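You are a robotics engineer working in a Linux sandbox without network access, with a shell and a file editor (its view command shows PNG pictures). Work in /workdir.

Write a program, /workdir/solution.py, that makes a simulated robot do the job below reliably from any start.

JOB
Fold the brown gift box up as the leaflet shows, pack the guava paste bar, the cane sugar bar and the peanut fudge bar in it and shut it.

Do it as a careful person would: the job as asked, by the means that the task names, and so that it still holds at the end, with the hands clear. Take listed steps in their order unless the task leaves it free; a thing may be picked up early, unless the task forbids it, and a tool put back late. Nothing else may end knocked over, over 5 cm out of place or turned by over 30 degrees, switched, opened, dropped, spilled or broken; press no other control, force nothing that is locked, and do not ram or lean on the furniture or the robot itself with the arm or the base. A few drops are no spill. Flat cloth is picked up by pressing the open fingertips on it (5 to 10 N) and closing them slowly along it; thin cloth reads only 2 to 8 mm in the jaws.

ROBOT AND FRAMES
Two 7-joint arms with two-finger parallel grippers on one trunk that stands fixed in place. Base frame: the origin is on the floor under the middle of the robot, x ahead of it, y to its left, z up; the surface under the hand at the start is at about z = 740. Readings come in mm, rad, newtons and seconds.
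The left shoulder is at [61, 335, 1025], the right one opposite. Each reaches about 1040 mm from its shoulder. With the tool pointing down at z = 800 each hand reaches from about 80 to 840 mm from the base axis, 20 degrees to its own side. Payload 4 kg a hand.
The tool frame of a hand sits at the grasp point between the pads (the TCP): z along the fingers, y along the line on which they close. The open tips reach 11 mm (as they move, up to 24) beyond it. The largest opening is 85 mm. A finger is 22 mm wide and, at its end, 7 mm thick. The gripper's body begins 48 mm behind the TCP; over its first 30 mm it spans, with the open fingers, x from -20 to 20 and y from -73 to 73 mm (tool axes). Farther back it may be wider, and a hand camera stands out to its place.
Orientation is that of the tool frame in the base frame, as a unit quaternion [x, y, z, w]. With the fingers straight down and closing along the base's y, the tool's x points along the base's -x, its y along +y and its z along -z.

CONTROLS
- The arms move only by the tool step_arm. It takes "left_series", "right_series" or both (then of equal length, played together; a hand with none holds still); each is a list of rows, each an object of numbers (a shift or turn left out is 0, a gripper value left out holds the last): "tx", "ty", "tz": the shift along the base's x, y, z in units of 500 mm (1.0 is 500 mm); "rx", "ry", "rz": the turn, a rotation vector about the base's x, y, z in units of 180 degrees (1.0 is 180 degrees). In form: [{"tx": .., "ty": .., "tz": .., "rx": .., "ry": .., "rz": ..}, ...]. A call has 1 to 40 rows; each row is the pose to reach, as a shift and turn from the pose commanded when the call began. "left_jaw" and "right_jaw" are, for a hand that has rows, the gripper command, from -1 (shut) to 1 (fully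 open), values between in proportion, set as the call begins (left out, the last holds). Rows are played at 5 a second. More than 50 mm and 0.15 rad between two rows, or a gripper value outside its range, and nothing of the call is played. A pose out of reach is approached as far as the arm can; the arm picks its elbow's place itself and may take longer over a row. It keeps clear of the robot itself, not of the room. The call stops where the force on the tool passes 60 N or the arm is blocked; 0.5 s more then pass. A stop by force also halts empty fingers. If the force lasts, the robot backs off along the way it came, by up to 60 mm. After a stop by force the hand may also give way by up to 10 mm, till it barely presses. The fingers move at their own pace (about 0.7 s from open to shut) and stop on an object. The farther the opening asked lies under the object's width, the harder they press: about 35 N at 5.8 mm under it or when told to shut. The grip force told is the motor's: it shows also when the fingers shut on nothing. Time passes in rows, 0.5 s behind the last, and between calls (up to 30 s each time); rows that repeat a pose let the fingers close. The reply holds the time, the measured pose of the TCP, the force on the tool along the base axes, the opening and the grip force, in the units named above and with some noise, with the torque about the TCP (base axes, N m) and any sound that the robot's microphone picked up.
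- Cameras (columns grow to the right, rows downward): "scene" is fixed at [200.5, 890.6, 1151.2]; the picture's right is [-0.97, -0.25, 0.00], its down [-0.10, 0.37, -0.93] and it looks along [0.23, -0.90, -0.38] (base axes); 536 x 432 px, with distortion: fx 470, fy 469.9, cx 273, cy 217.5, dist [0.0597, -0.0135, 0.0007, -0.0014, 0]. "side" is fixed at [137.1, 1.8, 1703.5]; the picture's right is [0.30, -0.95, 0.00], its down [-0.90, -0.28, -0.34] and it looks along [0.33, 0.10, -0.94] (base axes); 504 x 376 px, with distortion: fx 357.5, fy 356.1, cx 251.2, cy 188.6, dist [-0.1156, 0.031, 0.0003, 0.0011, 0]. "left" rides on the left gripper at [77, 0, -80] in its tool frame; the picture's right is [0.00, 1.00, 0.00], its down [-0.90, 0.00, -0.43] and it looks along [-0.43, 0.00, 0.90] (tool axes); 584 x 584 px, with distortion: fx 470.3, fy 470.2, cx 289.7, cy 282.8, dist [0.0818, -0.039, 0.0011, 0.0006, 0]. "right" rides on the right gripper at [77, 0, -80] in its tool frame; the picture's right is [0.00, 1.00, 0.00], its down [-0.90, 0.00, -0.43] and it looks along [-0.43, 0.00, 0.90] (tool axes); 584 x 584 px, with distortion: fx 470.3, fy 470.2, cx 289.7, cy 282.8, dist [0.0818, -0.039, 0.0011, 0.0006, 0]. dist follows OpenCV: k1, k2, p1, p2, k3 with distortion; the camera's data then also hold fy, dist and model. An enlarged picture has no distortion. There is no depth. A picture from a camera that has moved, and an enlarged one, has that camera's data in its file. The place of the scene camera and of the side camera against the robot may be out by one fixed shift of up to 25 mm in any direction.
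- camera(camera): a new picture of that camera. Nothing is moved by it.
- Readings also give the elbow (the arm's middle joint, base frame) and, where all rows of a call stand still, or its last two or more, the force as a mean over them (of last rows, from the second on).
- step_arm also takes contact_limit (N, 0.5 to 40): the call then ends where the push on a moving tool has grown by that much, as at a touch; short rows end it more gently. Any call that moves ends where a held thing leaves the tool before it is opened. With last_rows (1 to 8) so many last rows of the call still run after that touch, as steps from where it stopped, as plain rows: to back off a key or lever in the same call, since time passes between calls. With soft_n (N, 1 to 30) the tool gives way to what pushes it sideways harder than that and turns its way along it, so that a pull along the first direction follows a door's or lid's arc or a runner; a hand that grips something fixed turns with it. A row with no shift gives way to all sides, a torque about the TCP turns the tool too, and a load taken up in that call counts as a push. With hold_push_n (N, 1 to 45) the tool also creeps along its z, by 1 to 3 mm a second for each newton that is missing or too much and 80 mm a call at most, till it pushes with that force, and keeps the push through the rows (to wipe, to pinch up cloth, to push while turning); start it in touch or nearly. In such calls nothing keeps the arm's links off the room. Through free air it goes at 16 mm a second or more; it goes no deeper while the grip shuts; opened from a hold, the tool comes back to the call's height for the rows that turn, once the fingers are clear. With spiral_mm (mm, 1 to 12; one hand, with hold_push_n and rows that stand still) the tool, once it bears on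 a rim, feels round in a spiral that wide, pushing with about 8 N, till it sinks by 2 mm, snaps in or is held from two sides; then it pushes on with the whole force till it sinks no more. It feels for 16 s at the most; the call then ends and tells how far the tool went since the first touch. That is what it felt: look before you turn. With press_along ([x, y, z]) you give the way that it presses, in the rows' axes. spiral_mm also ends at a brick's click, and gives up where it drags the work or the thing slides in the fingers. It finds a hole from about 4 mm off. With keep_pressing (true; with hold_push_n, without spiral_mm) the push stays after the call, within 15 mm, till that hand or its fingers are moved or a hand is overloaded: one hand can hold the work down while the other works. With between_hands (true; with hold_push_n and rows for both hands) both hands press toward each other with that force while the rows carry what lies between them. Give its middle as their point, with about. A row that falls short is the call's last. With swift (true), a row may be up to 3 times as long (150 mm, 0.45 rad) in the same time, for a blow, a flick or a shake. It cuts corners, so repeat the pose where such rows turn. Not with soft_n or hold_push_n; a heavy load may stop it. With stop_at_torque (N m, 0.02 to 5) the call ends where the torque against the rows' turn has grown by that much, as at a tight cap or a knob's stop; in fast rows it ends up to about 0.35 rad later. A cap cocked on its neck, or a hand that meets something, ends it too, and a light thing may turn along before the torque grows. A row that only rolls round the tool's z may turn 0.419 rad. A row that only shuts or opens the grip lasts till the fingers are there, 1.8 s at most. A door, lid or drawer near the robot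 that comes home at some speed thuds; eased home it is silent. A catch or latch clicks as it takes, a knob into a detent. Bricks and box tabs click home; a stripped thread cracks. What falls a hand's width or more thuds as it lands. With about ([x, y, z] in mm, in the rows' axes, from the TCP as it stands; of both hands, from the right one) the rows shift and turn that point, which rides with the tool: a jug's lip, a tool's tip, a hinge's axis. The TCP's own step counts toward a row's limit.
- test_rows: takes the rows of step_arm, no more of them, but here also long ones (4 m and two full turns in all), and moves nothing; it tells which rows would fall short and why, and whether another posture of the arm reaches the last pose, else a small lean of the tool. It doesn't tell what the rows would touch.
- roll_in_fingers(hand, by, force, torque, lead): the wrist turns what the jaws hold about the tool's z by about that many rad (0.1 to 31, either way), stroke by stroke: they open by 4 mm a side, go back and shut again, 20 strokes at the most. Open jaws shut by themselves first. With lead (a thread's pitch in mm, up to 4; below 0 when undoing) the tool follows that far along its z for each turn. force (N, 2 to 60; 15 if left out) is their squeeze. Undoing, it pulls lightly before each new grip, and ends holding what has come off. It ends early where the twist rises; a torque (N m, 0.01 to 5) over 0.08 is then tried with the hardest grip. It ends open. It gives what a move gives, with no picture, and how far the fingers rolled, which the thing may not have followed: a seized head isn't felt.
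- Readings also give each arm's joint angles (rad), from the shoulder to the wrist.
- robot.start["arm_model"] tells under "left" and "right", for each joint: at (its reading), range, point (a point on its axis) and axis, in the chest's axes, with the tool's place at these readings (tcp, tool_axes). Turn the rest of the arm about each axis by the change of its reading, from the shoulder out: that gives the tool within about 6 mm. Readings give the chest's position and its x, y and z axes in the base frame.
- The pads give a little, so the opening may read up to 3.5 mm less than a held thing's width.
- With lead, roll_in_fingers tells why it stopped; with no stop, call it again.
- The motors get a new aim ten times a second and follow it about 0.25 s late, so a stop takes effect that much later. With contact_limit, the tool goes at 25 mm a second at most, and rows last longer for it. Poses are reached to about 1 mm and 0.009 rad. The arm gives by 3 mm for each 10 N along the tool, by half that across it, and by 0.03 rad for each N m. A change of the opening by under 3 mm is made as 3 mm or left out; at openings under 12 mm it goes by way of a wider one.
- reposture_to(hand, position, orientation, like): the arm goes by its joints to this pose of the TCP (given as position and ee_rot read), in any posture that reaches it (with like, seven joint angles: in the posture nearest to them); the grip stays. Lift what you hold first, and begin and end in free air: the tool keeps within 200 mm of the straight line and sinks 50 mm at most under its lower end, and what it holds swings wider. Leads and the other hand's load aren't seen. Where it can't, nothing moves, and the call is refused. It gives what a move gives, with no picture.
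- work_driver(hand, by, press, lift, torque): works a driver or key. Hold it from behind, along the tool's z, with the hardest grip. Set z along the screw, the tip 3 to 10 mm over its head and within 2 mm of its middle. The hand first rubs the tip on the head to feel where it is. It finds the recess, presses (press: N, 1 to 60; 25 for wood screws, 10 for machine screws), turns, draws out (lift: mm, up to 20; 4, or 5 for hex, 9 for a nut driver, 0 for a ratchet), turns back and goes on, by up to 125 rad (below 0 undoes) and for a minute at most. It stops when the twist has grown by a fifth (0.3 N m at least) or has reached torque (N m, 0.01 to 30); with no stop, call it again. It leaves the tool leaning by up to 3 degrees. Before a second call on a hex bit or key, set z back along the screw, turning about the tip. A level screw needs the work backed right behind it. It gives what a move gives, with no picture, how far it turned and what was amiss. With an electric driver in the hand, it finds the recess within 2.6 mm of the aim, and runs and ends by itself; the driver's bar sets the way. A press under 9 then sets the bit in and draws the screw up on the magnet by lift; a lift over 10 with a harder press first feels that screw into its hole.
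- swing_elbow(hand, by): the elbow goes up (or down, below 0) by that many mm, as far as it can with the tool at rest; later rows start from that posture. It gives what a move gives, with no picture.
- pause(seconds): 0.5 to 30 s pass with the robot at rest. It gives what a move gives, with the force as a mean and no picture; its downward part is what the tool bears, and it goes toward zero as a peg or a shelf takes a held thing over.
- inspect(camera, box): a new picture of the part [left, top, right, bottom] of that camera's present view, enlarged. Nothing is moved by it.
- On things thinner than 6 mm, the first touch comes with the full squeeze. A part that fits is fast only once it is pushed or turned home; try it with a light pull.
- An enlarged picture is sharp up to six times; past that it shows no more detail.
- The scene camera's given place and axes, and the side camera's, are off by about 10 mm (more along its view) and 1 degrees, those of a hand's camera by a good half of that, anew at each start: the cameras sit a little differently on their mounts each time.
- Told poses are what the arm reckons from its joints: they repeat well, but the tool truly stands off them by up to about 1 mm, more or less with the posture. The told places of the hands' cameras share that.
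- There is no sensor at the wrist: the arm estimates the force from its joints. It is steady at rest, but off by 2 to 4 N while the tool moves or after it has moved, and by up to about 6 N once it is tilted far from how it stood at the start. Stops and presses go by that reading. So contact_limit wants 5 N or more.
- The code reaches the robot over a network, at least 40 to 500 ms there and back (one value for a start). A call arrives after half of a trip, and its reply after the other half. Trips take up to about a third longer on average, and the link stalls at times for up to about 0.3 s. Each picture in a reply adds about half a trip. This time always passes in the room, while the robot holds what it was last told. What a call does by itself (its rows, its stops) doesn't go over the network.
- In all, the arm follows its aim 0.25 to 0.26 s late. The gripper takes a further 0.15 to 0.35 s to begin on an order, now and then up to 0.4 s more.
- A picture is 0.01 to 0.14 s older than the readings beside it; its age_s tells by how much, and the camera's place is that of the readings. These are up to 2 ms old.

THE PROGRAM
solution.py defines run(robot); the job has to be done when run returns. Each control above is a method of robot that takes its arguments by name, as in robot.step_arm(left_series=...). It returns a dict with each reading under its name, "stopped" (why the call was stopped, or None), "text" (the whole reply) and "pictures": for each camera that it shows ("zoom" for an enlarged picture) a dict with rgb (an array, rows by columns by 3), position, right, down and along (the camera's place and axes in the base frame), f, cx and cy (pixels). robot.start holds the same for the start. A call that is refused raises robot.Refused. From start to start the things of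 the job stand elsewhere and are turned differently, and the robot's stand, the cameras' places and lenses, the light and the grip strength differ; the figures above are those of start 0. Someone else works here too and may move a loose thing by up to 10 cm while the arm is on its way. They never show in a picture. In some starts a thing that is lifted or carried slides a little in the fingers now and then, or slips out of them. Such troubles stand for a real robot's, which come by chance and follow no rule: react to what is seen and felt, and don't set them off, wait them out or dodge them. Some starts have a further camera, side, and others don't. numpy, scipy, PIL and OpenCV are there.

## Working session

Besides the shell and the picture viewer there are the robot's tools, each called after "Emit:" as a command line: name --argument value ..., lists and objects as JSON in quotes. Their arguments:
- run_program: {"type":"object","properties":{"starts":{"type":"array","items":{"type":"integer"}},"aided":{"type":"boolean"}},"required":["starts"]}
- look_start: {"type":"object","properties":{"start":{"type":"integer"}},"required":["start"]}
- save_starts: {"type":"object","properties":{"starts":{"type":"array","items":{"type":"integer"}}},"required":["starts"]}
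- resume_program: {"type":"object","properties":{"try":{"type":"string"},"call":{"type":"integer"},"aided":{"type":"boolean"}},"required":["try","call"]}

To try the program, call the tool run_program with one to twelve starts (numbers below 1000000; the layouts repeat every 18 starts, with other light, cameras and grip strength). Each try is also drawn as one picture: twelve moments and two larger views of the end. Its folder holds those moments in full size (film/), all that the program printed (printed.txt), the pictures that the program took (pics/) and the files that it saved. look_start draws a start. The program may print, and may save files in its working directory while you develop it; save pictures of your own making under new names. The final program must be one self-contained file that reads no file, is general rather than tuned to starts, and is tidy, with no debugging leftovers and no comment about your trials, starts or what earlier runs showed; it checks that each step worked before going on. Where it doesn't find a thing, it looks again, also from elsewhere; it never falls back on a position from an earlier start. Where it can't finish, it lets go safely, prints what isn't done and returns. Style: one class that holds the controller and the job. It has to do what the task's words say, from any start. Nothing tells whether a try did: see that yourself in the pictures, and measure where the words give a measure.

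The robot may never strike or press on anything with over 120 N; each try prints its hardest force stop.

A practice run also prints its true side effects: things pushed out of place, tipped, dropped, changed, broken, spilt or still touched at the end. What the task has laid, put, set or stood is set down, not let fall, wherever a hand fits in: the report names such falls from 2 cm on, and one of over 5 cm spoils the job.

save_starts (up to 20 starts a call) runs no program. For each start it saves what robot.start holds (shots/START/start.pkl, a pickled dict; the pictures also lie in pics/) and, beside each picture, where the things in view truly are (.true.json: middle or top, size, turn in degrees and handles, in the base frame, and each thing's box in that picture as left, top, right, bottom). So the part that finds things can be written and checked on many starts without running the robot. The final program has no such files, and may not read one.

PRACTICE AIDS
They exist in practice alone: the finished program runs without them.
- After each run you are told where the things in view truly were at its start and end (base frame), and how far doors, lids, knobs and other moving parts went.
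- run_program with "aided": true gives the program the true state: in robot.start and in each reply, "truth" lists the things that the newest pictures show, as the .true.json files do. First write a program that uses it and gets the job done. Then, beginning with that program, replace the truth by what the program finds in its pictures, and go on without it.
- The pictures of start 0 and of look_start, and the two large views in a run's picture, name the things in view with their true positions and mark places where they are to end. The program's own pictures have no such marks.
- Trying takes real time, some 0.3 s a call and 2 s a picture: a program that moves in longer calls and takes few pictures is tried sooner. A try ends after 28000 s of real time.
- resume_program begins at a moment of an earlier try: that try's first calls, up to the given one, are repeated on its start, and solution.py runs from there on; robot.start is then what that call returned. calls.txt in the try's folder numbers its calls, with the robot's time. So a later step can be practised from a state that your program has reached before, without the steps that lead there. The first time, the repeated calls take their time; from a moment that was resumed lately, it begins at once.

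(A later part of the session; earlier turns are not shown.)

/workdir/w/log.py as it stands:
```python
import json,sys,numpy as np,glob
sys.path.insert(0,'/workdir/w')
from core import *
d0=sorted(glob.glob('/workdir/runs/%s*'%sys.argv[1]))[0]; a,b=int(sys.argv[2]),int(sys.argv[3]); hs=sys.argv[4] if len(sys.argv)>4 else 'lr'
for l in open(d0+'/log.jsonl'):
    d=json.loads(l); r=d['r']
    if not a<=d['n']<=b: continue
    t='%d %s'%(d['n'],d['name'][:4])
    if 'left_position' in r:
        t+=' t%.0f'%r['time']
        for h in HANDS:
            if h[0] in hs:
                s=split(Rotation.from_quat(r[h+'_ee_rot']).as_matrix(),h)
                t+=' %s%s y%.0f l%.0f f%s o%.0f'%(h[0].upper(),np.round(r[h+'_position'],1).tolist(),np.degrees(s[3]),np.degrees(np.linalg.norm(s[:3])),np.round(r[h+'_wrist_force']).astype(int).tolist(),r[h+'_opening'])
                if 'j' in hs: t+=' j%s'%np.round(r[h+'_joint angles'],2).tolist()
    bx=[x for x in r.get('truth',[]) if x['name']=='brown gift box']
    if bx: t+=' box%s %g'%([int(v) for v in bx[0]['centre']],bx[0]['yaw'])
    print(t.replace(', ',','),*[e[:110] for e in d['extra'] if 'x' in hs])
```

Emit:
resume_program --try "025_start12" --call 97 --aided true

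```text
start 12: the program ran to its end; ended at 506 s after 106 calls; force stops 0; side effects: none; picture: runs/029_start12/film.png
truly, at the start (base frame, mm): brown gift box middle [348.0, 34.0, 741.0], turned -86.0 degrees; guava paste bar middle [618.0, 421.0, 748.0], turned 15.0 degrees; brown gift box inside top [352.0, 35.0, 742.0], turned -86.0 degrees; cane sugar bar middle [454.0, 324.0, 748.0], turned 163.0 degrees; peanut fudge bar middle [565.0, -152.0, 748.0], turned 93.0 degrees; brown gift box right back ear middle [443.0, -72.0, 741.0], turned to 0.0 degrees (shut 90.0, open 0.0); brown gift box back wall middle [436.0, 41.0, 741.0], turned to -0.0 degrees (shut 90.0, open 0.0); brown gift box right lid wing middle [532.0, -58.0, 741.0], turned to 0.0 degrees (shut 90.0, open 0.0); brown gift box lid middle [523.0, 48.0, 741.0], turned to -0.0 degrees (shut 90.0, open 0.0); brown gift box right outer wall middle [358.0, -88.0, 741.0], turned to -0.0 degrees (shut 90.0, open 0.0); brown gift box right wall top middle [360.0, -123.0, 741.0], turned to 0.0 degrees (shut 90.0, open 0.0); brown gift box right inner wall middle [363.0, -156.0, 741.0], turned to 0.0 degrees (shut 90.0, open 0.0); brown gift box tuck flap middle [606.0, 54.0, 741.0], turned to -0.0 degrees (shut 90.0, open 0.0); brown gift box left back ear middle [426.0, 154.0, 741.0], turned to 0.0 degrees (shut 90.0, open 0.0); brown gift box left lid wing middle [515.0, 154.0, 741.0], turned to 0.0 degrees (shut 90.0, open 0.0); brown gift box right front ear middle [271.0, -85.0, 741.0], turned to -0.0 degrees (shut 90.0, open 0.0)
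truly, at the end (base frame, mm): brown gift box middle [483.0, 9.0, 741.0], turned -87.0 degrees; guava paste bar middle [618.0, 421.0, 748.0], turned 15.0 degrees; brown gift box inside top [487.0, 10.0, 742.0], turned -87.0 degrees; cane sugar bar middle [541.0, 489.0, 748.0], turned 90.0 degrees; peanut fudge bar middle [620.0, -470.0, 748.0], turned -90.0 degrees; brown gift box left lid wing middle [528.0, 99.0, 863.0], turned to 79.2 degrees (shut 90.0, open 0.0); brown gift box right lid wing middle [560.0, -94.0, 860.0], turned to 0.1 degrees (shut 90.0, open 0.0); brown gift box right wall top middle [489.0, -121.0, 794.0], turned to 37.8 degrees (shut 90.0, open 0.0); brown gift box left wall top middle [479.0, 98.0, 806.0], turned to 77.6 degrees (shut 90.0, open 0.0); brown gift box right inner wall middle [488.0, -92.0, 807.0], turned to 69.9 degrees (shut 90.0, open 0.0); brown gift box left outer wall middle [479.0, 100.0, 773.0], turned to 89.6 degrees (shut 90.0, open 0.0); brown gift box left front ear middle [446.0, 96.0, 773.0], turned to 89.5 degrees (shut 90.0, open 0.0); brown gift box left inner wall middle [479.0, 95.0, 775.0], turned to 101.6 degrees (shut 90.0, open 0.0); brown gift box right outer wall middle [488.0, -101.0, 766.0], turned to 51.5 degrees (shut 90.0, open 0.0); brown gift box left back ear middle [514.0, 100.0, 774.0], turned to 89.5 degrees (shut 90.0, open 0.0); brown gift box tuck flap middle [569.0, 13.0, 941.0], turned to -2.5 degrees (shut 90.0, open 0.0)
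truly, parts that move: brown gift box right back ear turns from 90 (shut) to 0 (open) degrees: 0 at the start, -0.7 to 143.1 on the way, 85.2 at the end; brown gift box back wall turns from 90 (shut) to 0 (open) degrees: -0 at the start, -0 to 84.2 on the way, 83.2 at the end; brown gift box right lid wing turns from 90 (shut) to 0 (open) degrees: 0 at the start, 0 to 0.1 on the way, 0.1 at the end; brown gift box lid turns from 90 (shut) to 0 (open) degrees: -0 at the start, -2.4 to 12.3 on the way, -2.1 at the end; brown gift box right outer wall turns from 90 (shut) to 0 (open) degrees: -0 at the start, -0 to 90.4 on the way, 51.5 at the end; brown gift box right wall top turns from 90 (shut) to 0 (open) degrees: 0 at the start, 0 to 75.3 on the way, 37.8 at the end; brown gift box right inner wall turns from 90 (shut) to 0 (open) degrees: 0 at the start, 0 to 116.4 on the way, 69.9 at the end; brown gift box tuck flap turns from 90 (shut) to 0 (open) degrees: -0 at the start, -2.5 to -0 on the way, -2.5 at the end
+0/+0 lbe=144 lfe=-6
[30] released [-156,20,29] f[2,-1,1] o0 box+0+0+0/+0 lbe=86 lfe=-2
[33] ear [-56,-29,34] f[0,1,-1] o0 box+0+0+0/+0 lfe=152
[34] released [-156,-20,29] f[1,1,0] o0 box+0+0+0/+0 lfe=90
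[36] wall [-107,65,137] f[1,1,0] o0 box+0+0+0/+0 bw=81 llw=15 lid=12
[43] rolled [93,-56,64] f[-2,1,1] o2 box+46-0+81/+0 t60 rbe=84 rfe=90 riw=1 row=58 rwt=2
[44] level [39,-56,34] f[0,0,4] o2 box+1-0+0/+0 row=29
[482.  -1. -90.]
[52] pinched [-39,-57,32] f[0,0,1] o2 box-0-1+0/+0 bw=80
[56] rolled [-93,-56,64] f[3,2,0] o2 box-46+0+80/+0 t60 lfe=89 liw=1 low=59 lwt=2
[57] level [-39,-56,33] f[0,0,4] o2 box-1+0+0/+0 lbe=85 low=29 lid=11
[482.   0. -90.]
[62] comb [169,6,84] f[-1,-1,-1] o0 box+0+0+0/+0 riw=3 row=49 rwt=3
[64] comb [108,6,82] f[1,-1,-1] o62 box+0+0+0/+0 rbe=89 riw=5 row=87 rwt=6
[65] comb [87,7,77] f[1,-1,0] o62 box+0+0+0/+0 rbe=90 riw=13 row=90 rwt=15
[66] comb [77,7,70] f[1,-1,2] o62 box-1+0+0/+0 riw=14 rwt=29
[67] squeeze [65,7,59] f[0,0,1] o62 box-1+0+0/+0 rbe=93 riw=13 rwt=55
[68] squeeze [64,8,49] f[0,1,0] o58 box-1+0+0/+0 rbe=95 rwt=75
[69] squeeze [66,8,40] f[0,0,1] o53 box-1+0+0/+0 riw=37 rwt=71
[70] squeeze [72,7,31] f[-1,-1,1] o41 box-1+0+0/+0 bw=81 rbe=92 riw=64 row=89 rwt=69
[71] squeeze [77,6,30] f[-1,0,0] o30 box+0+0+0/+0 rbe=89 riw=77
[72] squeeze [82,7,30] f[-1,1,-1] o19 box-1+0+0/+0 rbe=90 riw=93 rwt=68
[73] squeeze [86,6,30] f[1,2,0] o11 box-1+0+0/+0 riw=105
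[74] squeeze [88,7,30] f[-4,0,0] o6 box+0+0+0/+0 riw=112
[76] rolled box+0+0+0/+0 
[84] comb [-171,6,85] f[2,2,0] o0 box+0+0+0/+0 bw=83? fw=86 liw=3 low=49 lwt=3 riw=113
[86] comb [-109,7,83] f[1,-1,-1] o62 box+1-0+1/+0 lbe=89 llw=85 low=87 lwt=4 riw=114 rwt=66
[87] comb [-90,7,78] f[1,0,0] o62 box+2-0+0/+0 lbe=90 liw=11 llw=129 low=90 lwt=13
[88] comb [-78,7,71] f[3,-1,2] o63 box+1-0+0/+0 liw=14 llw=149 lwt=27
[89] squeeze [-67,7,59] f[2,0,0] o62 box+1-0+0/+0 lfe=90 llw=147 lwt=53
[90] squeeze [-66,7,50] f[2,1,1] o59 box+1-0+0/+0 llw=80 lwt=72 riw=115 rwt=65
[91] squeeze [-68,7,41] f[1,1,2] o52 box+1-0+0/+0 liw=24 llw=82 lwt=84
[92] squeeze [-73,7,31] f[1,0,1] o40 box+0+0+0/+0 liw=44 llw=121 lwt=89
[93] squeeze [-78,7,30] f[1,0,0] o30 box+1-0+0/+0 liw=56 llw=129 lwt=90
[94] squeeze [-83,7,31] f[3,0,1] o20 box+0+0+0/+0 liw=70 llw=119
[95] squeeze [-86,6,31] f[4,0,1] o14 box-1+0+1/+0 lfe=89 liw=80 llw=116 low=89 lwt=89
[96] squeeze [-90,6,30] f[4,0,1] o6 box-1+0+0/+0 liw=107 llw=110 lwt=73
[106] free box-9+1+0/+3 liw=102 llw=79 lwt=78 lid=-2? rbe=85? riw=70 row=52 rwt=38
```

```bash
cd /workdir && head -8 runs/029_start12/printed.txt; grep -c . runs/029_start12/log.jsonl; python3 - <<'E'
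import json
last={}
for l in open('runs/029_start12/log.jsonl'):
    d=json.loads(l); r=d['r']
    a={t['name'].replace('brown gift box ',''):t.get('now') for t in r.get('truth',[])}
    o=[]
    for k in ('back wall','lid','left lid wing'):
        if a.get(k) is not None and abs(a[k]-last.get(k,0))>0.4: o.append('%s=%g'%(k,a[k])); last[k]=a[k]
    if o: print(d['n'],*o,end=' | ')
    for e in d['extra']:
        if 'sound' in e.lower() or 'click' in e.lower() or 'micro' in e.lower(): print('\nSND',d['n'],e)
E
python3 w/log.py 029 94 100 lrx | cut -c1-330
```

```text
[10] ear [56,35,25] f[2,2,4] o0 box-0-1+0/+0 bw=68 fw=90 lfe=-1 rbe=143 rfe=-7 tf=-2?
[11] released [156,20,29] f[-2,0,-1] o0 box+0+0+0/+0 rbe=85 rfe=-2
[14] ear [56,-29,34] f[1,3,-1] o0 box+0+0+0/+0 rfe=152
[15] released [157,-20,29] f[-2,-1,-1] o0 box+0+0+0/+0 rfe=91
[23] pinched [39,-56,32] f[0,0,0] o2 box+0+0+0/+0 
[29] ear [-56,36,24] f[1,3,1] o0 box+0+0+0/+0 lbe=144 lfe=-6
[30] released [-156,20,29] f[2,-1,1] o0 box+0+0+0/+0 lbe=86 lfe=-2
[33] ear [-56,-29,34] f[0,1,-1] o0 box+0+0+0/+0 lfe=152
106
1 back wall=84.2 lid=0.6 | 4 back wall=83.3 | 9 back wall=67.9 | 27 back wall=68.5 | 35 back wall=63.3 lid=9 left lid wing=7.3 | 36 back wall=81.3 lid=12.3 left lid wing=14.6 | 42 lid=11.7 | 44 back wall=80.7 | 52 back wall=80 | 57 back wall=79.5 | 68 back wall=80.4 | 70 back wall=81 | 73 back wall=81.5 | 77 back wall=81.9 | 82 back wall=82.5 | 85 left lid wing=53.8 | 86 left lid wing=85 | 87 left lid wing=129.4 | 88 left lid wing=149 | 89 left lid wing=147.1 | 90 left lid wing=79.5 | 91 left lid wing=82.1 | 92 left lid wing=120.7 | 93 left lid wing=129.4 | 94 left lid wing=119 | 95 left lid wing=116.3 | 96 left lid wing=109.6 | 97 left lid wing=104.3 | 98 left lid wing=79.6 | 99 back wall=83.2 lid=-2.4 | 94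 step t474 L[477.9,83.5,794.6] y-0 l0 f[0,-3,1] o20 R[477.8,-88.8,794.5] y-0 l0 f[1,1,-1] o6 box[482,0,741] -90
95 step t475 L[477.3,86.5,794.7] y-0 l0 f[0,-4,1] o14 R[477.6,-87.8,794.6] y0 l0 f[1,3,-2] o6 box[482,1,742] -90
96 step t476 L[477.4,89.8,794.4] y-0 l0 f[0,-4,1] o6 R[477.5,-87.7,794.5] y0 l0 f[0,3,0] o6 box[482,1,741] -90
97 step t477 L[477.8,91.2,794.5] y-0 l0 f[-1,-1,2] o42 R[477.8,-89.5,794.3] y-0 l0 f[0,1,-1] o6 box[482,-1,741] -90
98 step t478 L[477.7,91.2,875.3] y-0 l0 f[0,0,2] o42 R[477.7,-89.1,794.3] y0 l0 f[1,1,-1] o6 box[482,-1,741] -90
99 step t480 L[477.5,91.6,1040.6] y-0 l0 f[0,-1,3] o42 R[477.8,-89.2,794.3] y0 l0 f[1,1,-1] o6 box[482,-1,741] -90
100 repo t490 L[430.2,380.1,1060.2] y270 l0 f[0,-1,0] o42 R[477.8,-89.2,794.3] y0 l0 f[1,2,0] o6 box[482,-1,741] -90
```

View /workdir/runs/029_start12/film.png

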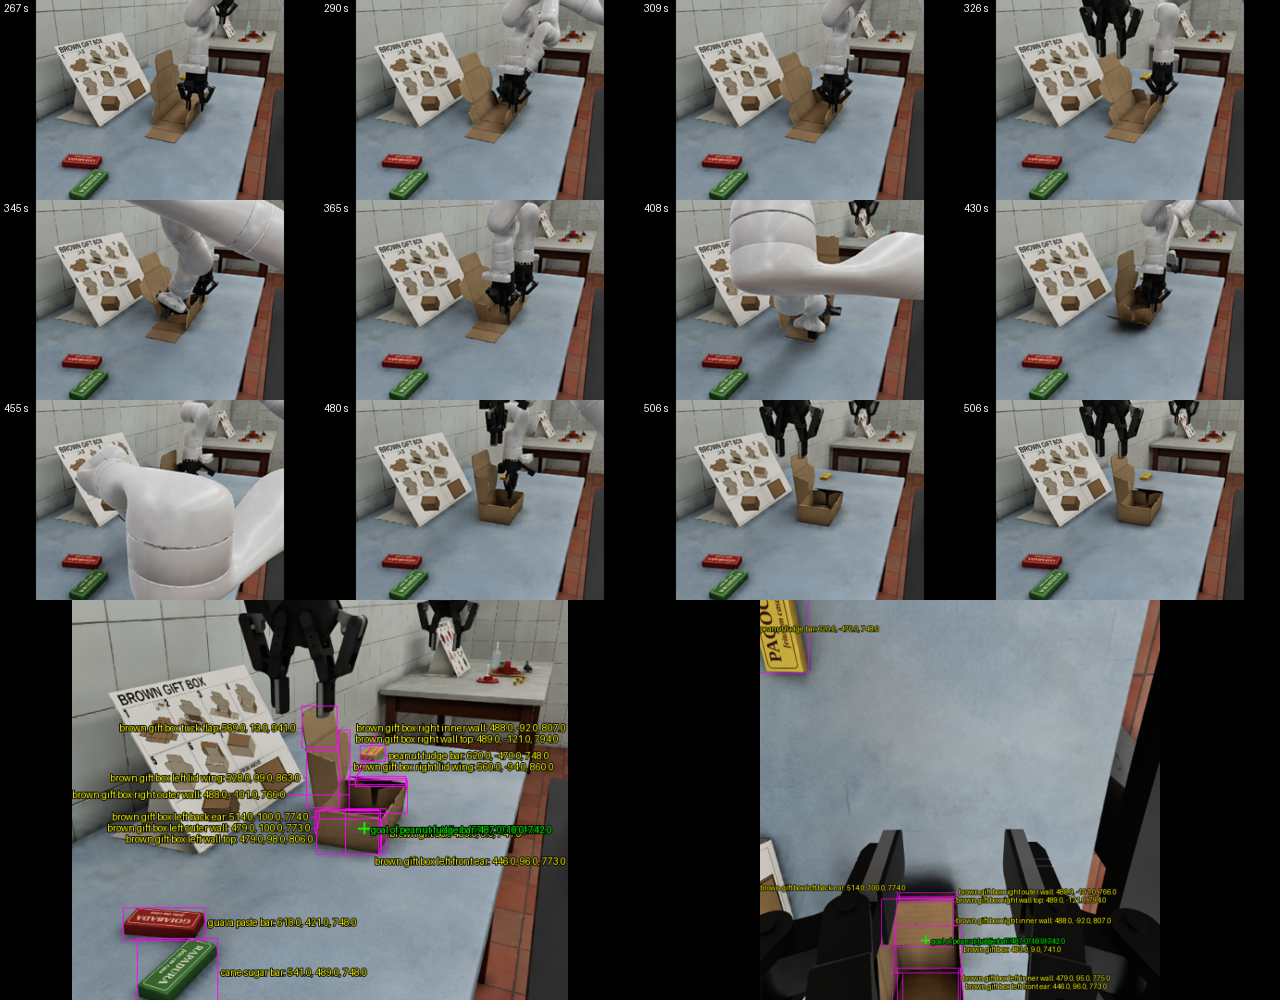

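```bash
cd /workdir; cat w/core.py
```

```text
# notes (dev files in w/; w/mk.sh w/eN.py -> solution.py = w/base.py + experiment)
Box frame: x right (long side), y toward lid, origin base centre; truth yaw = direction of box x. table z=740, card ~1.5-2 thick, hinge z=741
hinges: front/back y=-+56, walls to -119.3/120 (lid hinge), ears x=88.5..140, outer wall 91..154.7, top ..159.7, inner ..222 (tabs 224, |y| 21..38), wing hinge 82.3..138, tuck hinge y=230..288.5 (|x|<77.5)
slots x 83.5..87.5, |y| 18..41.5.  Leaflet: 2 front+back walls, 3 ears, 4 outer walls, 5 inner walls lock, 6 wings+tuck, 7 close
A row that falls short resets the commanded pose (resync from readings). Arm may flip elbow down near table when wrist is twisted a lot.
Wrist range: BOTH hands yaw +35..-315 (about +Z from start orientation; left near centre only to about +5). Beyond that the elbow flips down (bad).
import cv2
import numpy as np
from scipy.spatial.transform import Rotation

HANDS = ("left", "right")
SIDE = {"left": 1, "right": -1}
ELBOW_UP = [0.0, 0.3, -0.2, 1.6, 0.0, 1.3, -1.4]
UP = np.array([0.0, 0.0, 1.0])
TABLE_Z = 740.0
CORNER = (-11.0, 0.0, 24.0)     # edge of the shut fingertips on the side away from the camera
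FRONT, BACK = (0, -1), (0, 1)


class Trouble(Exception):
    """A step did not work."""


def vec(*values):
    return np.array(values, float)


def unit(v):
    v = np.asarray(v, float)
    return v / np.linalg.norm(v)


def flat(v):
    return vec(v[0], v[1], 0.0)


def sin(degrees):
    return np.sin(np.radians(degrees))


def cos(degrees):
    return np.cos(np.radians(degrees))


def turn(axis, degrees):
    return Rotation.from_rotvec(unit(axis) * np.radians(degrees)).as_matrix()


def pointing_down(yaw):
    return turn(UP, yaw) @ np.diag([-1.0, 1.0, -1.0])


def split(rot, hand):
    """An orientation as lean (a rotation vector) and yaw, the yaw within the range of that hand's wrist."""
    axis = np.cross(-UP, rot[:, 2])
    size = np.linalg.norm(axis)
    lean = axis / size * np.arctan2(size, -rot[2, 2]) if size > 1e-9 else np.zeros(3)
    upright = Rotation.from_rotvec(-lean).as_matrix() @ rot
    yaw = np.degrees(np.arctan2(upright[1, 0], upright[0, 0])) + 180
    return np.r_[lean, np.radians(SIDE[hand] * ((SIDE[hand] * yaw + 45) % 360 - 45))]


def join(parts):
    return Rotation.from_rotvec(parts[:3]).as_matrix() @ pointing_down(np.degrees(parts[3]))


def fingertips(opening):
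    """The point midway between the fingertips, in the tool frame."""
    return vec(0, 0, np.sqrt(57.15 ** 2 - (opening / 2 - 6) ** 2) - 33)


class GiftBoxPacker:
    def __init__(self, robot):
        self.robot = robot
        self.state = robot.start
        self.aim = {hand: self.pose(hand) for hand in HANDS}
        self.box = vec(0, 0, 0)

    # ---------------------------------------------------------------- moving

    def call(self, control, **arguments):
        reply = getattr(self.robot, control)(**arguments)
        if "left_position" in reply:
            self.state = reply
        return reply

    def pose(self, hand):
        return vec(*self.state[hand + "_position"]), Rotation.from_quat(self.state[hand + "_ee_rot"]).as_matrix()

    def force(self, hand):
        return vec(*self.state[hand + "_wrist_force"])

    def opening(self, hand):
        return self.state[hand + "_opening"]

    def settle(self, *hands):
        """Take the measured pose as the commanded one, which holds while the hand bears no load."""
        for hand in hands:
            self.aim[hand] = self.pose(hand)

    def wait(self, seconds):
        self.call("pause", seconds=seconds)

    def move_both(self, ways, jaws=None, step=45, swing=0.14, rest=0, **options):
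        """Lead each hand through its list of poses, the hands keeping pace with each other."""
        last = dict(self.aim)
        rows = {hand: [] for hand in ways}
        for i in range(max(map(len, ways.values()))):
            goal = {hand: way[min(i, len(way) - 1)] for hand, way in ways.items()}
            shift = {hand: goal[hand][0] - last[hand][0] for hand in ways}
            change = {hand: split(goal[hand][1], hand) - split(last[hand][1], hand) for hand in ways}
            count = int(max(max(np.linalg.norm(shift[h]) / step, (np.linalg.norm(change[h][:3]) + abs(change[h][3])) / swing)
                            for h in ways)) + 1
            for hand in ways:
                place, rot = last[hand]
                rows[hand] += [(place + shift[hand] * k / count, join(split(rot, hand) + change[hand] * k / count))
                               for k in range(1, count + 1)]
            last = goal
        for hand in ways:
            rows[hand] += [last[hand]] * rest
        for first in range(0, max(map(len, rows.values())), 40):
            arguments = dict(options)
            for hand in ways:
                chunk = rows[hand][first:first + 40]
                arguments[hand + "_series"] = [self.row(self.aim[hand], pose) for pose in chunk]
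                self.aim[hand] = chunk[-1]
                if jaws and jaws.get(hand) is not None:
                    arguments[hand + "_jaw"] = float(np.clip(jaws[hand] / 42.5 - 1, -1, 1))
            reply = self.call("step_arm", **arguments)
            short = "out of reach" in reply["text"]
            if short or reply["stopped"]:
                self.settle(*ways)
            if short:
                raise Trouble("a pose is out of reach")
            if reply["stopped"]:
                if "contact_limit" not in options and "left the tool" not in reply["stopped"]:
                    raise Trouble("the arm was stopped: " + reply["stopped"])
                return True
        return False

    @staticmethod
    def row(base, pose):
        values = np.r_[(pose[0] - base[0]) / 500, Rotation.from_matrix(pose[1] @ base[1].T).as_rotvec() / np.pi]
        return dict(zip(("tx", "ty", "tz", "rx", "ry", "rz"), map(float, values)))

    def move(self, hand, *poses, jaw=None, **options):
        return self.move_both({hand: poses}, {hand: jaw}, **options)

    def shift(self, hand, offset, **options):
        place, rot = self.aim[hand]
        return self.move(hand, (place + offset, rot), **options)

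    def grip(self, hand, opening):
        self.shift(hand, 0, jaw=opening)

    def travel(self, hand, pose, over, jaw=None):
        """Up to the height `over` above the table, across, and down to the pose."""
        place, rot = self.aim[hand]
        level = TABLE_Z + over
        if place[2] < level - 5:
            self.move(hand, (vec(*place[:2], level), rot))
        self.move(hand, (vec(*pose[0][:2], max(level, pose[0][2])), pose[1]), pose, jaw=jaw, rest=1)

    def stand_by(self, hand):
        """Out of the way, with the elbow up."""
        place, rot = self.aim[hand]
        if place[2] < TABLE_Z + 280:
            self.move(hand, (vec(*place[:2], TABLE_Z + 300), rot))
        self.call("reposture_to", hand=hand, position=[430, 380 * SIDE[hand], TABLE_Z + 320], like=ELBOW_UP,
                  orientation=Rotation.from_matrix(pointing_down(270 * SIDE[hand])).as_quat().tolist())
        self.settle(hand)

    def touch_down(self, hand, depth):
        return self.shift(hand, -UP * depth, contact_limit=5, step=2)

    # ---------------------------------------------------------------- the box's frame

    def axes(self):
        return turn(UP, self.box[2])

    def point(self, local):
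        return vec(*self.box[:2], TABLE_Z) + self.axes() @ np.asarray(local, float)

    def local(self, hand, tip):
        place, rot = self.pose(hand)
        return self.axes().T @ (place + rot @ tip - self.point((0, 0, 0)))

    def tool(self, local, tip, camera, lean=0, toward=None):
        """The pose with `tip` at a point of the box's frame, the camera on the side `camera`,
        leaning by `lean` degrees toward a direction (the camera's, unless given)."""
        camera = unit(flat(camera))
        toward = camera if toward is None else unit(flat(toward))
        upright = np.column_stack([camera, np.cross(-UP, camera), -UP])
        rot = self.axes() @ turn(np.cross(UP, toward), lean) @ upright
        return self.point(local) - rot @ tip, rot

    # ---------------------------------------------------------------- holding and dragging

    def hold(self, hand, spot, camera, over, force=20, lean=0, opening=85):
        """Press the open fingertips on the card and keep them there."""
        self.travel(hand, self.tool((*spot, 12 + 11 * sin(lean)), fingertips(opening), camera, lean), over, jaw=opening)
        if not self.touch_down(hand, 22):
            raise Trouble("the card was not felt under the fingers")
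        self.shift(hand, 0, rest=4, hold_push_n=force, keep_pressing=True, press_along=[0, 0, -1])

    def let_go(self, hand):
        if self.shift(hand, UP * 30):
            self.shift(hand, UP * 20)
        self.settle(hand)

    def drag(self, hand, spot, stations, over):
        """Slide the box through the given places (x, y, heading), pressing across a short crease."""
        camera = (-1, 0)
        self.hold(hand, spot, camera, over, force=10)
        height = self.pose(hand)[0][2] - TABLE_Z
        way = []
        for goal in stations:
            start = self.box
            for part in np.linspace(0, 1, int(abs(goal[2] - start[2]) / 10) + 2)[1:]:
                self.box = start + (goal - start) * part
                way.append(self.tool((*spot, height), vec(0, 0, 0), camera))
        self.move(hand, *way, step=16, swing=0.09, rest=1, hold_push_n=10, press_along=[0, 0, -1])
        self.let_go(hand)

    def at_front_wall(self, hand, height=32):
        return self.tool((-50 * SIDE[hand], -56, height), fingertips(0), (-SIDE[hand], 0))

    def pinch_front_wall(self, hand):
        self.travel(hand, self.at_front_wall(hand, 90), 330, jaw=36)
        self.move(hand, self.at_front_wall(hand), step=20)
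        self.grip(hand, 0)
        self.mark("pinched", hand)

    def release_front_wall(self, hand):
        self.grip(hand, 36)
        self.move(hand, self.at_front_wall(hand, 100))

    def carry(self, hand, goal):
        """Slide the box to another place (x, y, heading) by its pinched front wall."""
        start, way = self.box, []
        for part in np.linspace(0, 1, 11)[1:]:
            self.box = start + (goal - start) * part
            way.append(self.at_front_wall(hand))
        self.move(hand, *way, step=20, rest=2)

    # ---------------------------------------------------------------- raising flaps

    def behind(self, hinge, out, angle, radius, lean):
        """The pose whose fingertip edge lies on an arc round a crease."""
        spot = flat(hinge) + radius * (flat(out) * cos(angle) + UP * sin(angle))
        return self.tool(spot, CORNER, out, lean)

    def scoop(self, hand, hinge, out, length, top, over):
        """Push on the edge of a flat flap and lead it up till its crease keeps it off the table."""
        place, rot = self.behind(hinge, out, 0, length + 10, -3)
        self.travel(hand, (place + UP * 8, rot), over, jaw=0)
        if not self.touch_down(hand, 16):
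            raise Trouble("the table was not felt")
        level = UP * (self.local(hand, CORNER)[2] - 0.4)

        def arc(angle, radius):
            place, rot = self.behind(hinge, out, angle, radius, min(40, 2.8 * angle - 3, 110 - angle))
            return place + level, rot

        rise = [arc(a, length - 4 - 9 * cos(a) ** 2) for a in (0, 0, 2, 4, 6, 9, 12, 16, *range(20, top + 1, 5))]
        self.move(hand, arc(0, length + 6), *rise, step=6)
        self.mark("scooped", hand)
        self.wait(2)
        loaded = self.force(hand)
        self.move(hand, arc(top - 5, length + 12), arc(50, length + 20), arc(25, length + 24), step=25, rest=1)
        self.mark("backed %.1f" % np.linalg.norm(loaded - self.force(hand)), hand)
        self.settle(hand)

    def swing_up(self, hand, pivot, out, reach, camera, top, last_lean, pull):
        """Pinch a scooped flap, whose crease lies `reach` from the pivot, and lead that crease round the pivot."""
        def arc(angle, lean, radius=reach, depth=32):
            crease = flat(pivot) + UP + radius * (flat(out) * cos(angle) + UP * sin(angle))
            return self.tool(crease, fingertips(0) + vec(0, 0, depth), camera, lean, out)

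        self.move(hand, self.behind(pivot, out, 18, reach + 120, 10), arc(0, 20, reach + 110, 85), arc(0, 46, depth=80), jaw=34)
        self.move(hand, arc(0, 46), step=15)
        self.grip(hand, 0)
        self.mark("pinched", hand)
        way = [arc(top * part, 46 + (last_lean - 46) * part ** 2, reach + pull * min(1, 4 * part)) for part in np.linspace(0, 1, 13)[1:]]
        self.move(hand, *way, step=14)
        self.wait(4)
        self.mark("swung", hand)
        self.move(hand, arc(0.8 * top, last_lean + 8), arc(0.58 * top, last_lean + 20), step=20)
        self.grip(hand, 34)
        self.move(hand, arc(0.58 * top, last_lean + 20, depth=85), step=25)
        self.settle(hand)
        self.mark("freed", hand)

    def overbend(self, hand, hinge, out, start):
        """Press a wall far past upright, so that it stands upright once it has sprung back."""
        way = [self.behind(hinge, out, a, 50, np.clip(115 - a, 0, 42)) for a in [*range(start, 145, 10), 149]]
        self.move(hand, *way, step=12)
        self.wait(20)
        self.mark("overbent", hand)
        self.move(hand, *way[-2:3:-2], self.behind(hinge, out, 40, 75, 40))
        self.mark("released", hand)

    def raise_front_wall(self):
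        self.hold("right", (0, 170), BACK, 80)
        self.scoop("left", (25, -56), FRONT, 63.3, 75, 80)
        self.move("left", self.behind((25, -56), FRONT, 14, 75, 40))
        self.overbend("left", (25, -56), FRONT, 20)
        self.let_go("right")

    def raise_back_wall(self):
        self.stand_by("right")
        self.hold("left", (0, -8), FRONT, 130, force=25, lean=20)
        self.scoop("right", (0, 230), BACK, 58.5, 90, 80)
        self.swing_up("right", (0, 56), BACK, 174, (-1, 0), 108, 10, 4)
        self.let_go("left")
        self.hold("left", (180, 0), (1, 0), 130, lean=13)
        self.move("right", self.tool((-25, 290, 200), CORNER, BACK, 20), self.tool((-25, 230, 19), CORNER, BACK, 42), jaw=0)
        self.move("right", self.tool((-25, 115, 19), CORNER, BACK, 42), step=15)
        self.mark("behind", "right")
        self.overbend("right", (-25, 56), BACK, 25)
        self.let_go("left")

    def fold_ears(self, side):
        hand = HANDS[side > 0]

        def finger(x, y, z=22, lean=40, swing=0.0):
            toward = vec(side * sin(lean), -swing, 0)
            return self.tool((x * side, y, z), fingertips(0), (side, 0), np.degrees(np.arcsin(np.linalg.norm(toward))), toward)

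        def on_ear(wall, angle):
            x = 88.5 + 36 * cos(angle) + 11
            y = 56 - 36 * sin(angle) + 12 * np.clip(3 * cos(angle), -1, 1)
            late = np.clip((angle - 60) / 70, 0, 1)
            if wall > 0:
                return finger(x, y, 17, 40 - 12 * late, (y + 3) / 88 * min(1, 2 * late))
            return finger(x, -y, 17 + 15 * late, 40 - 30 * late)

        self.travel(hand, finger(165, 92), 130, jaw=0)
        for wall, top in ((1, 166), (-1, 155)):
            self.move(hand, finger(165, 92 * wall), on_ear(wall, -22), step=25)
            self.move(hand, *[on_ear(wall, a) for a in np.linspace(-10, top, 18)], step=12)
            self.wait(10)
            self.mark("ear", hand)
            self.move(hand, *[on_ear(wall, a) for a in (140, 120, 100, 80)], finger(165, 20 * wall), step=20)
            self.mark("released", hand)

    def crease_side(self, side):
        """Roll the box over the edge of its base, so that the table bends the side flap up."""
        hand = HANDS[side > 0]
        place, rot = self.at_front_wall(hand)
        pivot = self.point((91 * side, 0, 0))
        way = [(pivot + UP * min(3, angle) + roll @ (place - pivot), roll @ rot)
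               for angle in range(0, 61, 6) for roll in [turn(self.axes()[:, 1], angle * side)]]
        self.move(hand, *way, swing=0.11)
        self.wait(4)
        self.mark("rolled", hand)
        self.move(hand, *way[::-1], swing=0.11, rest=2)
        self.mark("level", hand)

    def straighten_back_wall(self, side):
        hand = HANDS[side > 0]

        def finger(x, y, z):
            return self.tool((x * side, y, z), fingertips(0), (side, 0), 40)

        self.move(hand, finger(220, 20, 150), finger(200, 125, 150), finger(116, 115, 130))
        self.move(hand, finger(116, 64, 130), step=10, rest=2)
        self.mark("wall", hand)
        self.move(hand, finger(116, 100, 130), finger(240, 100, 150))

    @staticmethod
    def curled(side, outer, inner, along=48):
        """A point on the outside of the inner wall, for given bends of the outer wall and of the two creases above it."""
        x, z = 91.0, 1.0
        for length, angle in ((63.7, outer), (5, outer + inner / 2), (along, outer + inner), (1, outer + inner - 90)):
            x, z = x + length * cos(angle), z + length * sin(angle)
        return vec(side * x, 0, z)

    def roll_side(self, side):
        hand = HANDS[side > 0]

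        def comb(spot, lean, opening, offset):
            return self.tool(spot + vec(0, -4, 0), fingertips(opening) + vec(0, side * offset, 0), FRONT, lean, (side, 0))

        def leading(spot, opening):
            return comb(spot, 50, opening, opening / 2 + 9)

        self.move(hand, comb(vec(280 * side, 0, 130), 20, 0, 0), leading(vec(250 * side, 0, 22), 0), jaw=0)
        self.move(hand, leading(vec(208 * side, 0, 22), 0), *[leading(self.curled(side, outer, 8), 0) for outer in (18, 28, 38, 48)], step=12)
        self.mark("comb", hand)
        self.move(hand, *[leading(self.curled(side, outer, 8), 62) for outer in (58, 68, 78)], step=12, jaw=62)
        for bends in ((86, 15), (90, 30), (90, 45)):
            self.move(hand, leading(self.curled(side, *bends), 62), step=10)
            self.mark("comb", hand)
        for z, lean, opening in ((42, 42, 62), (38, 31, 58), (34, 20, 52), (30, 6, 40), (30, 0, 30), (30, 0, 20), (30, 0, 12), (30, 0, 4)):
            self.move(hand, comb(vec(92.5 * side, 0, z), lean, opening, -opening / 2), jaw=opening, step=10, swing=0.08, rest=2)
            self.mark("squeeze", hand)
```

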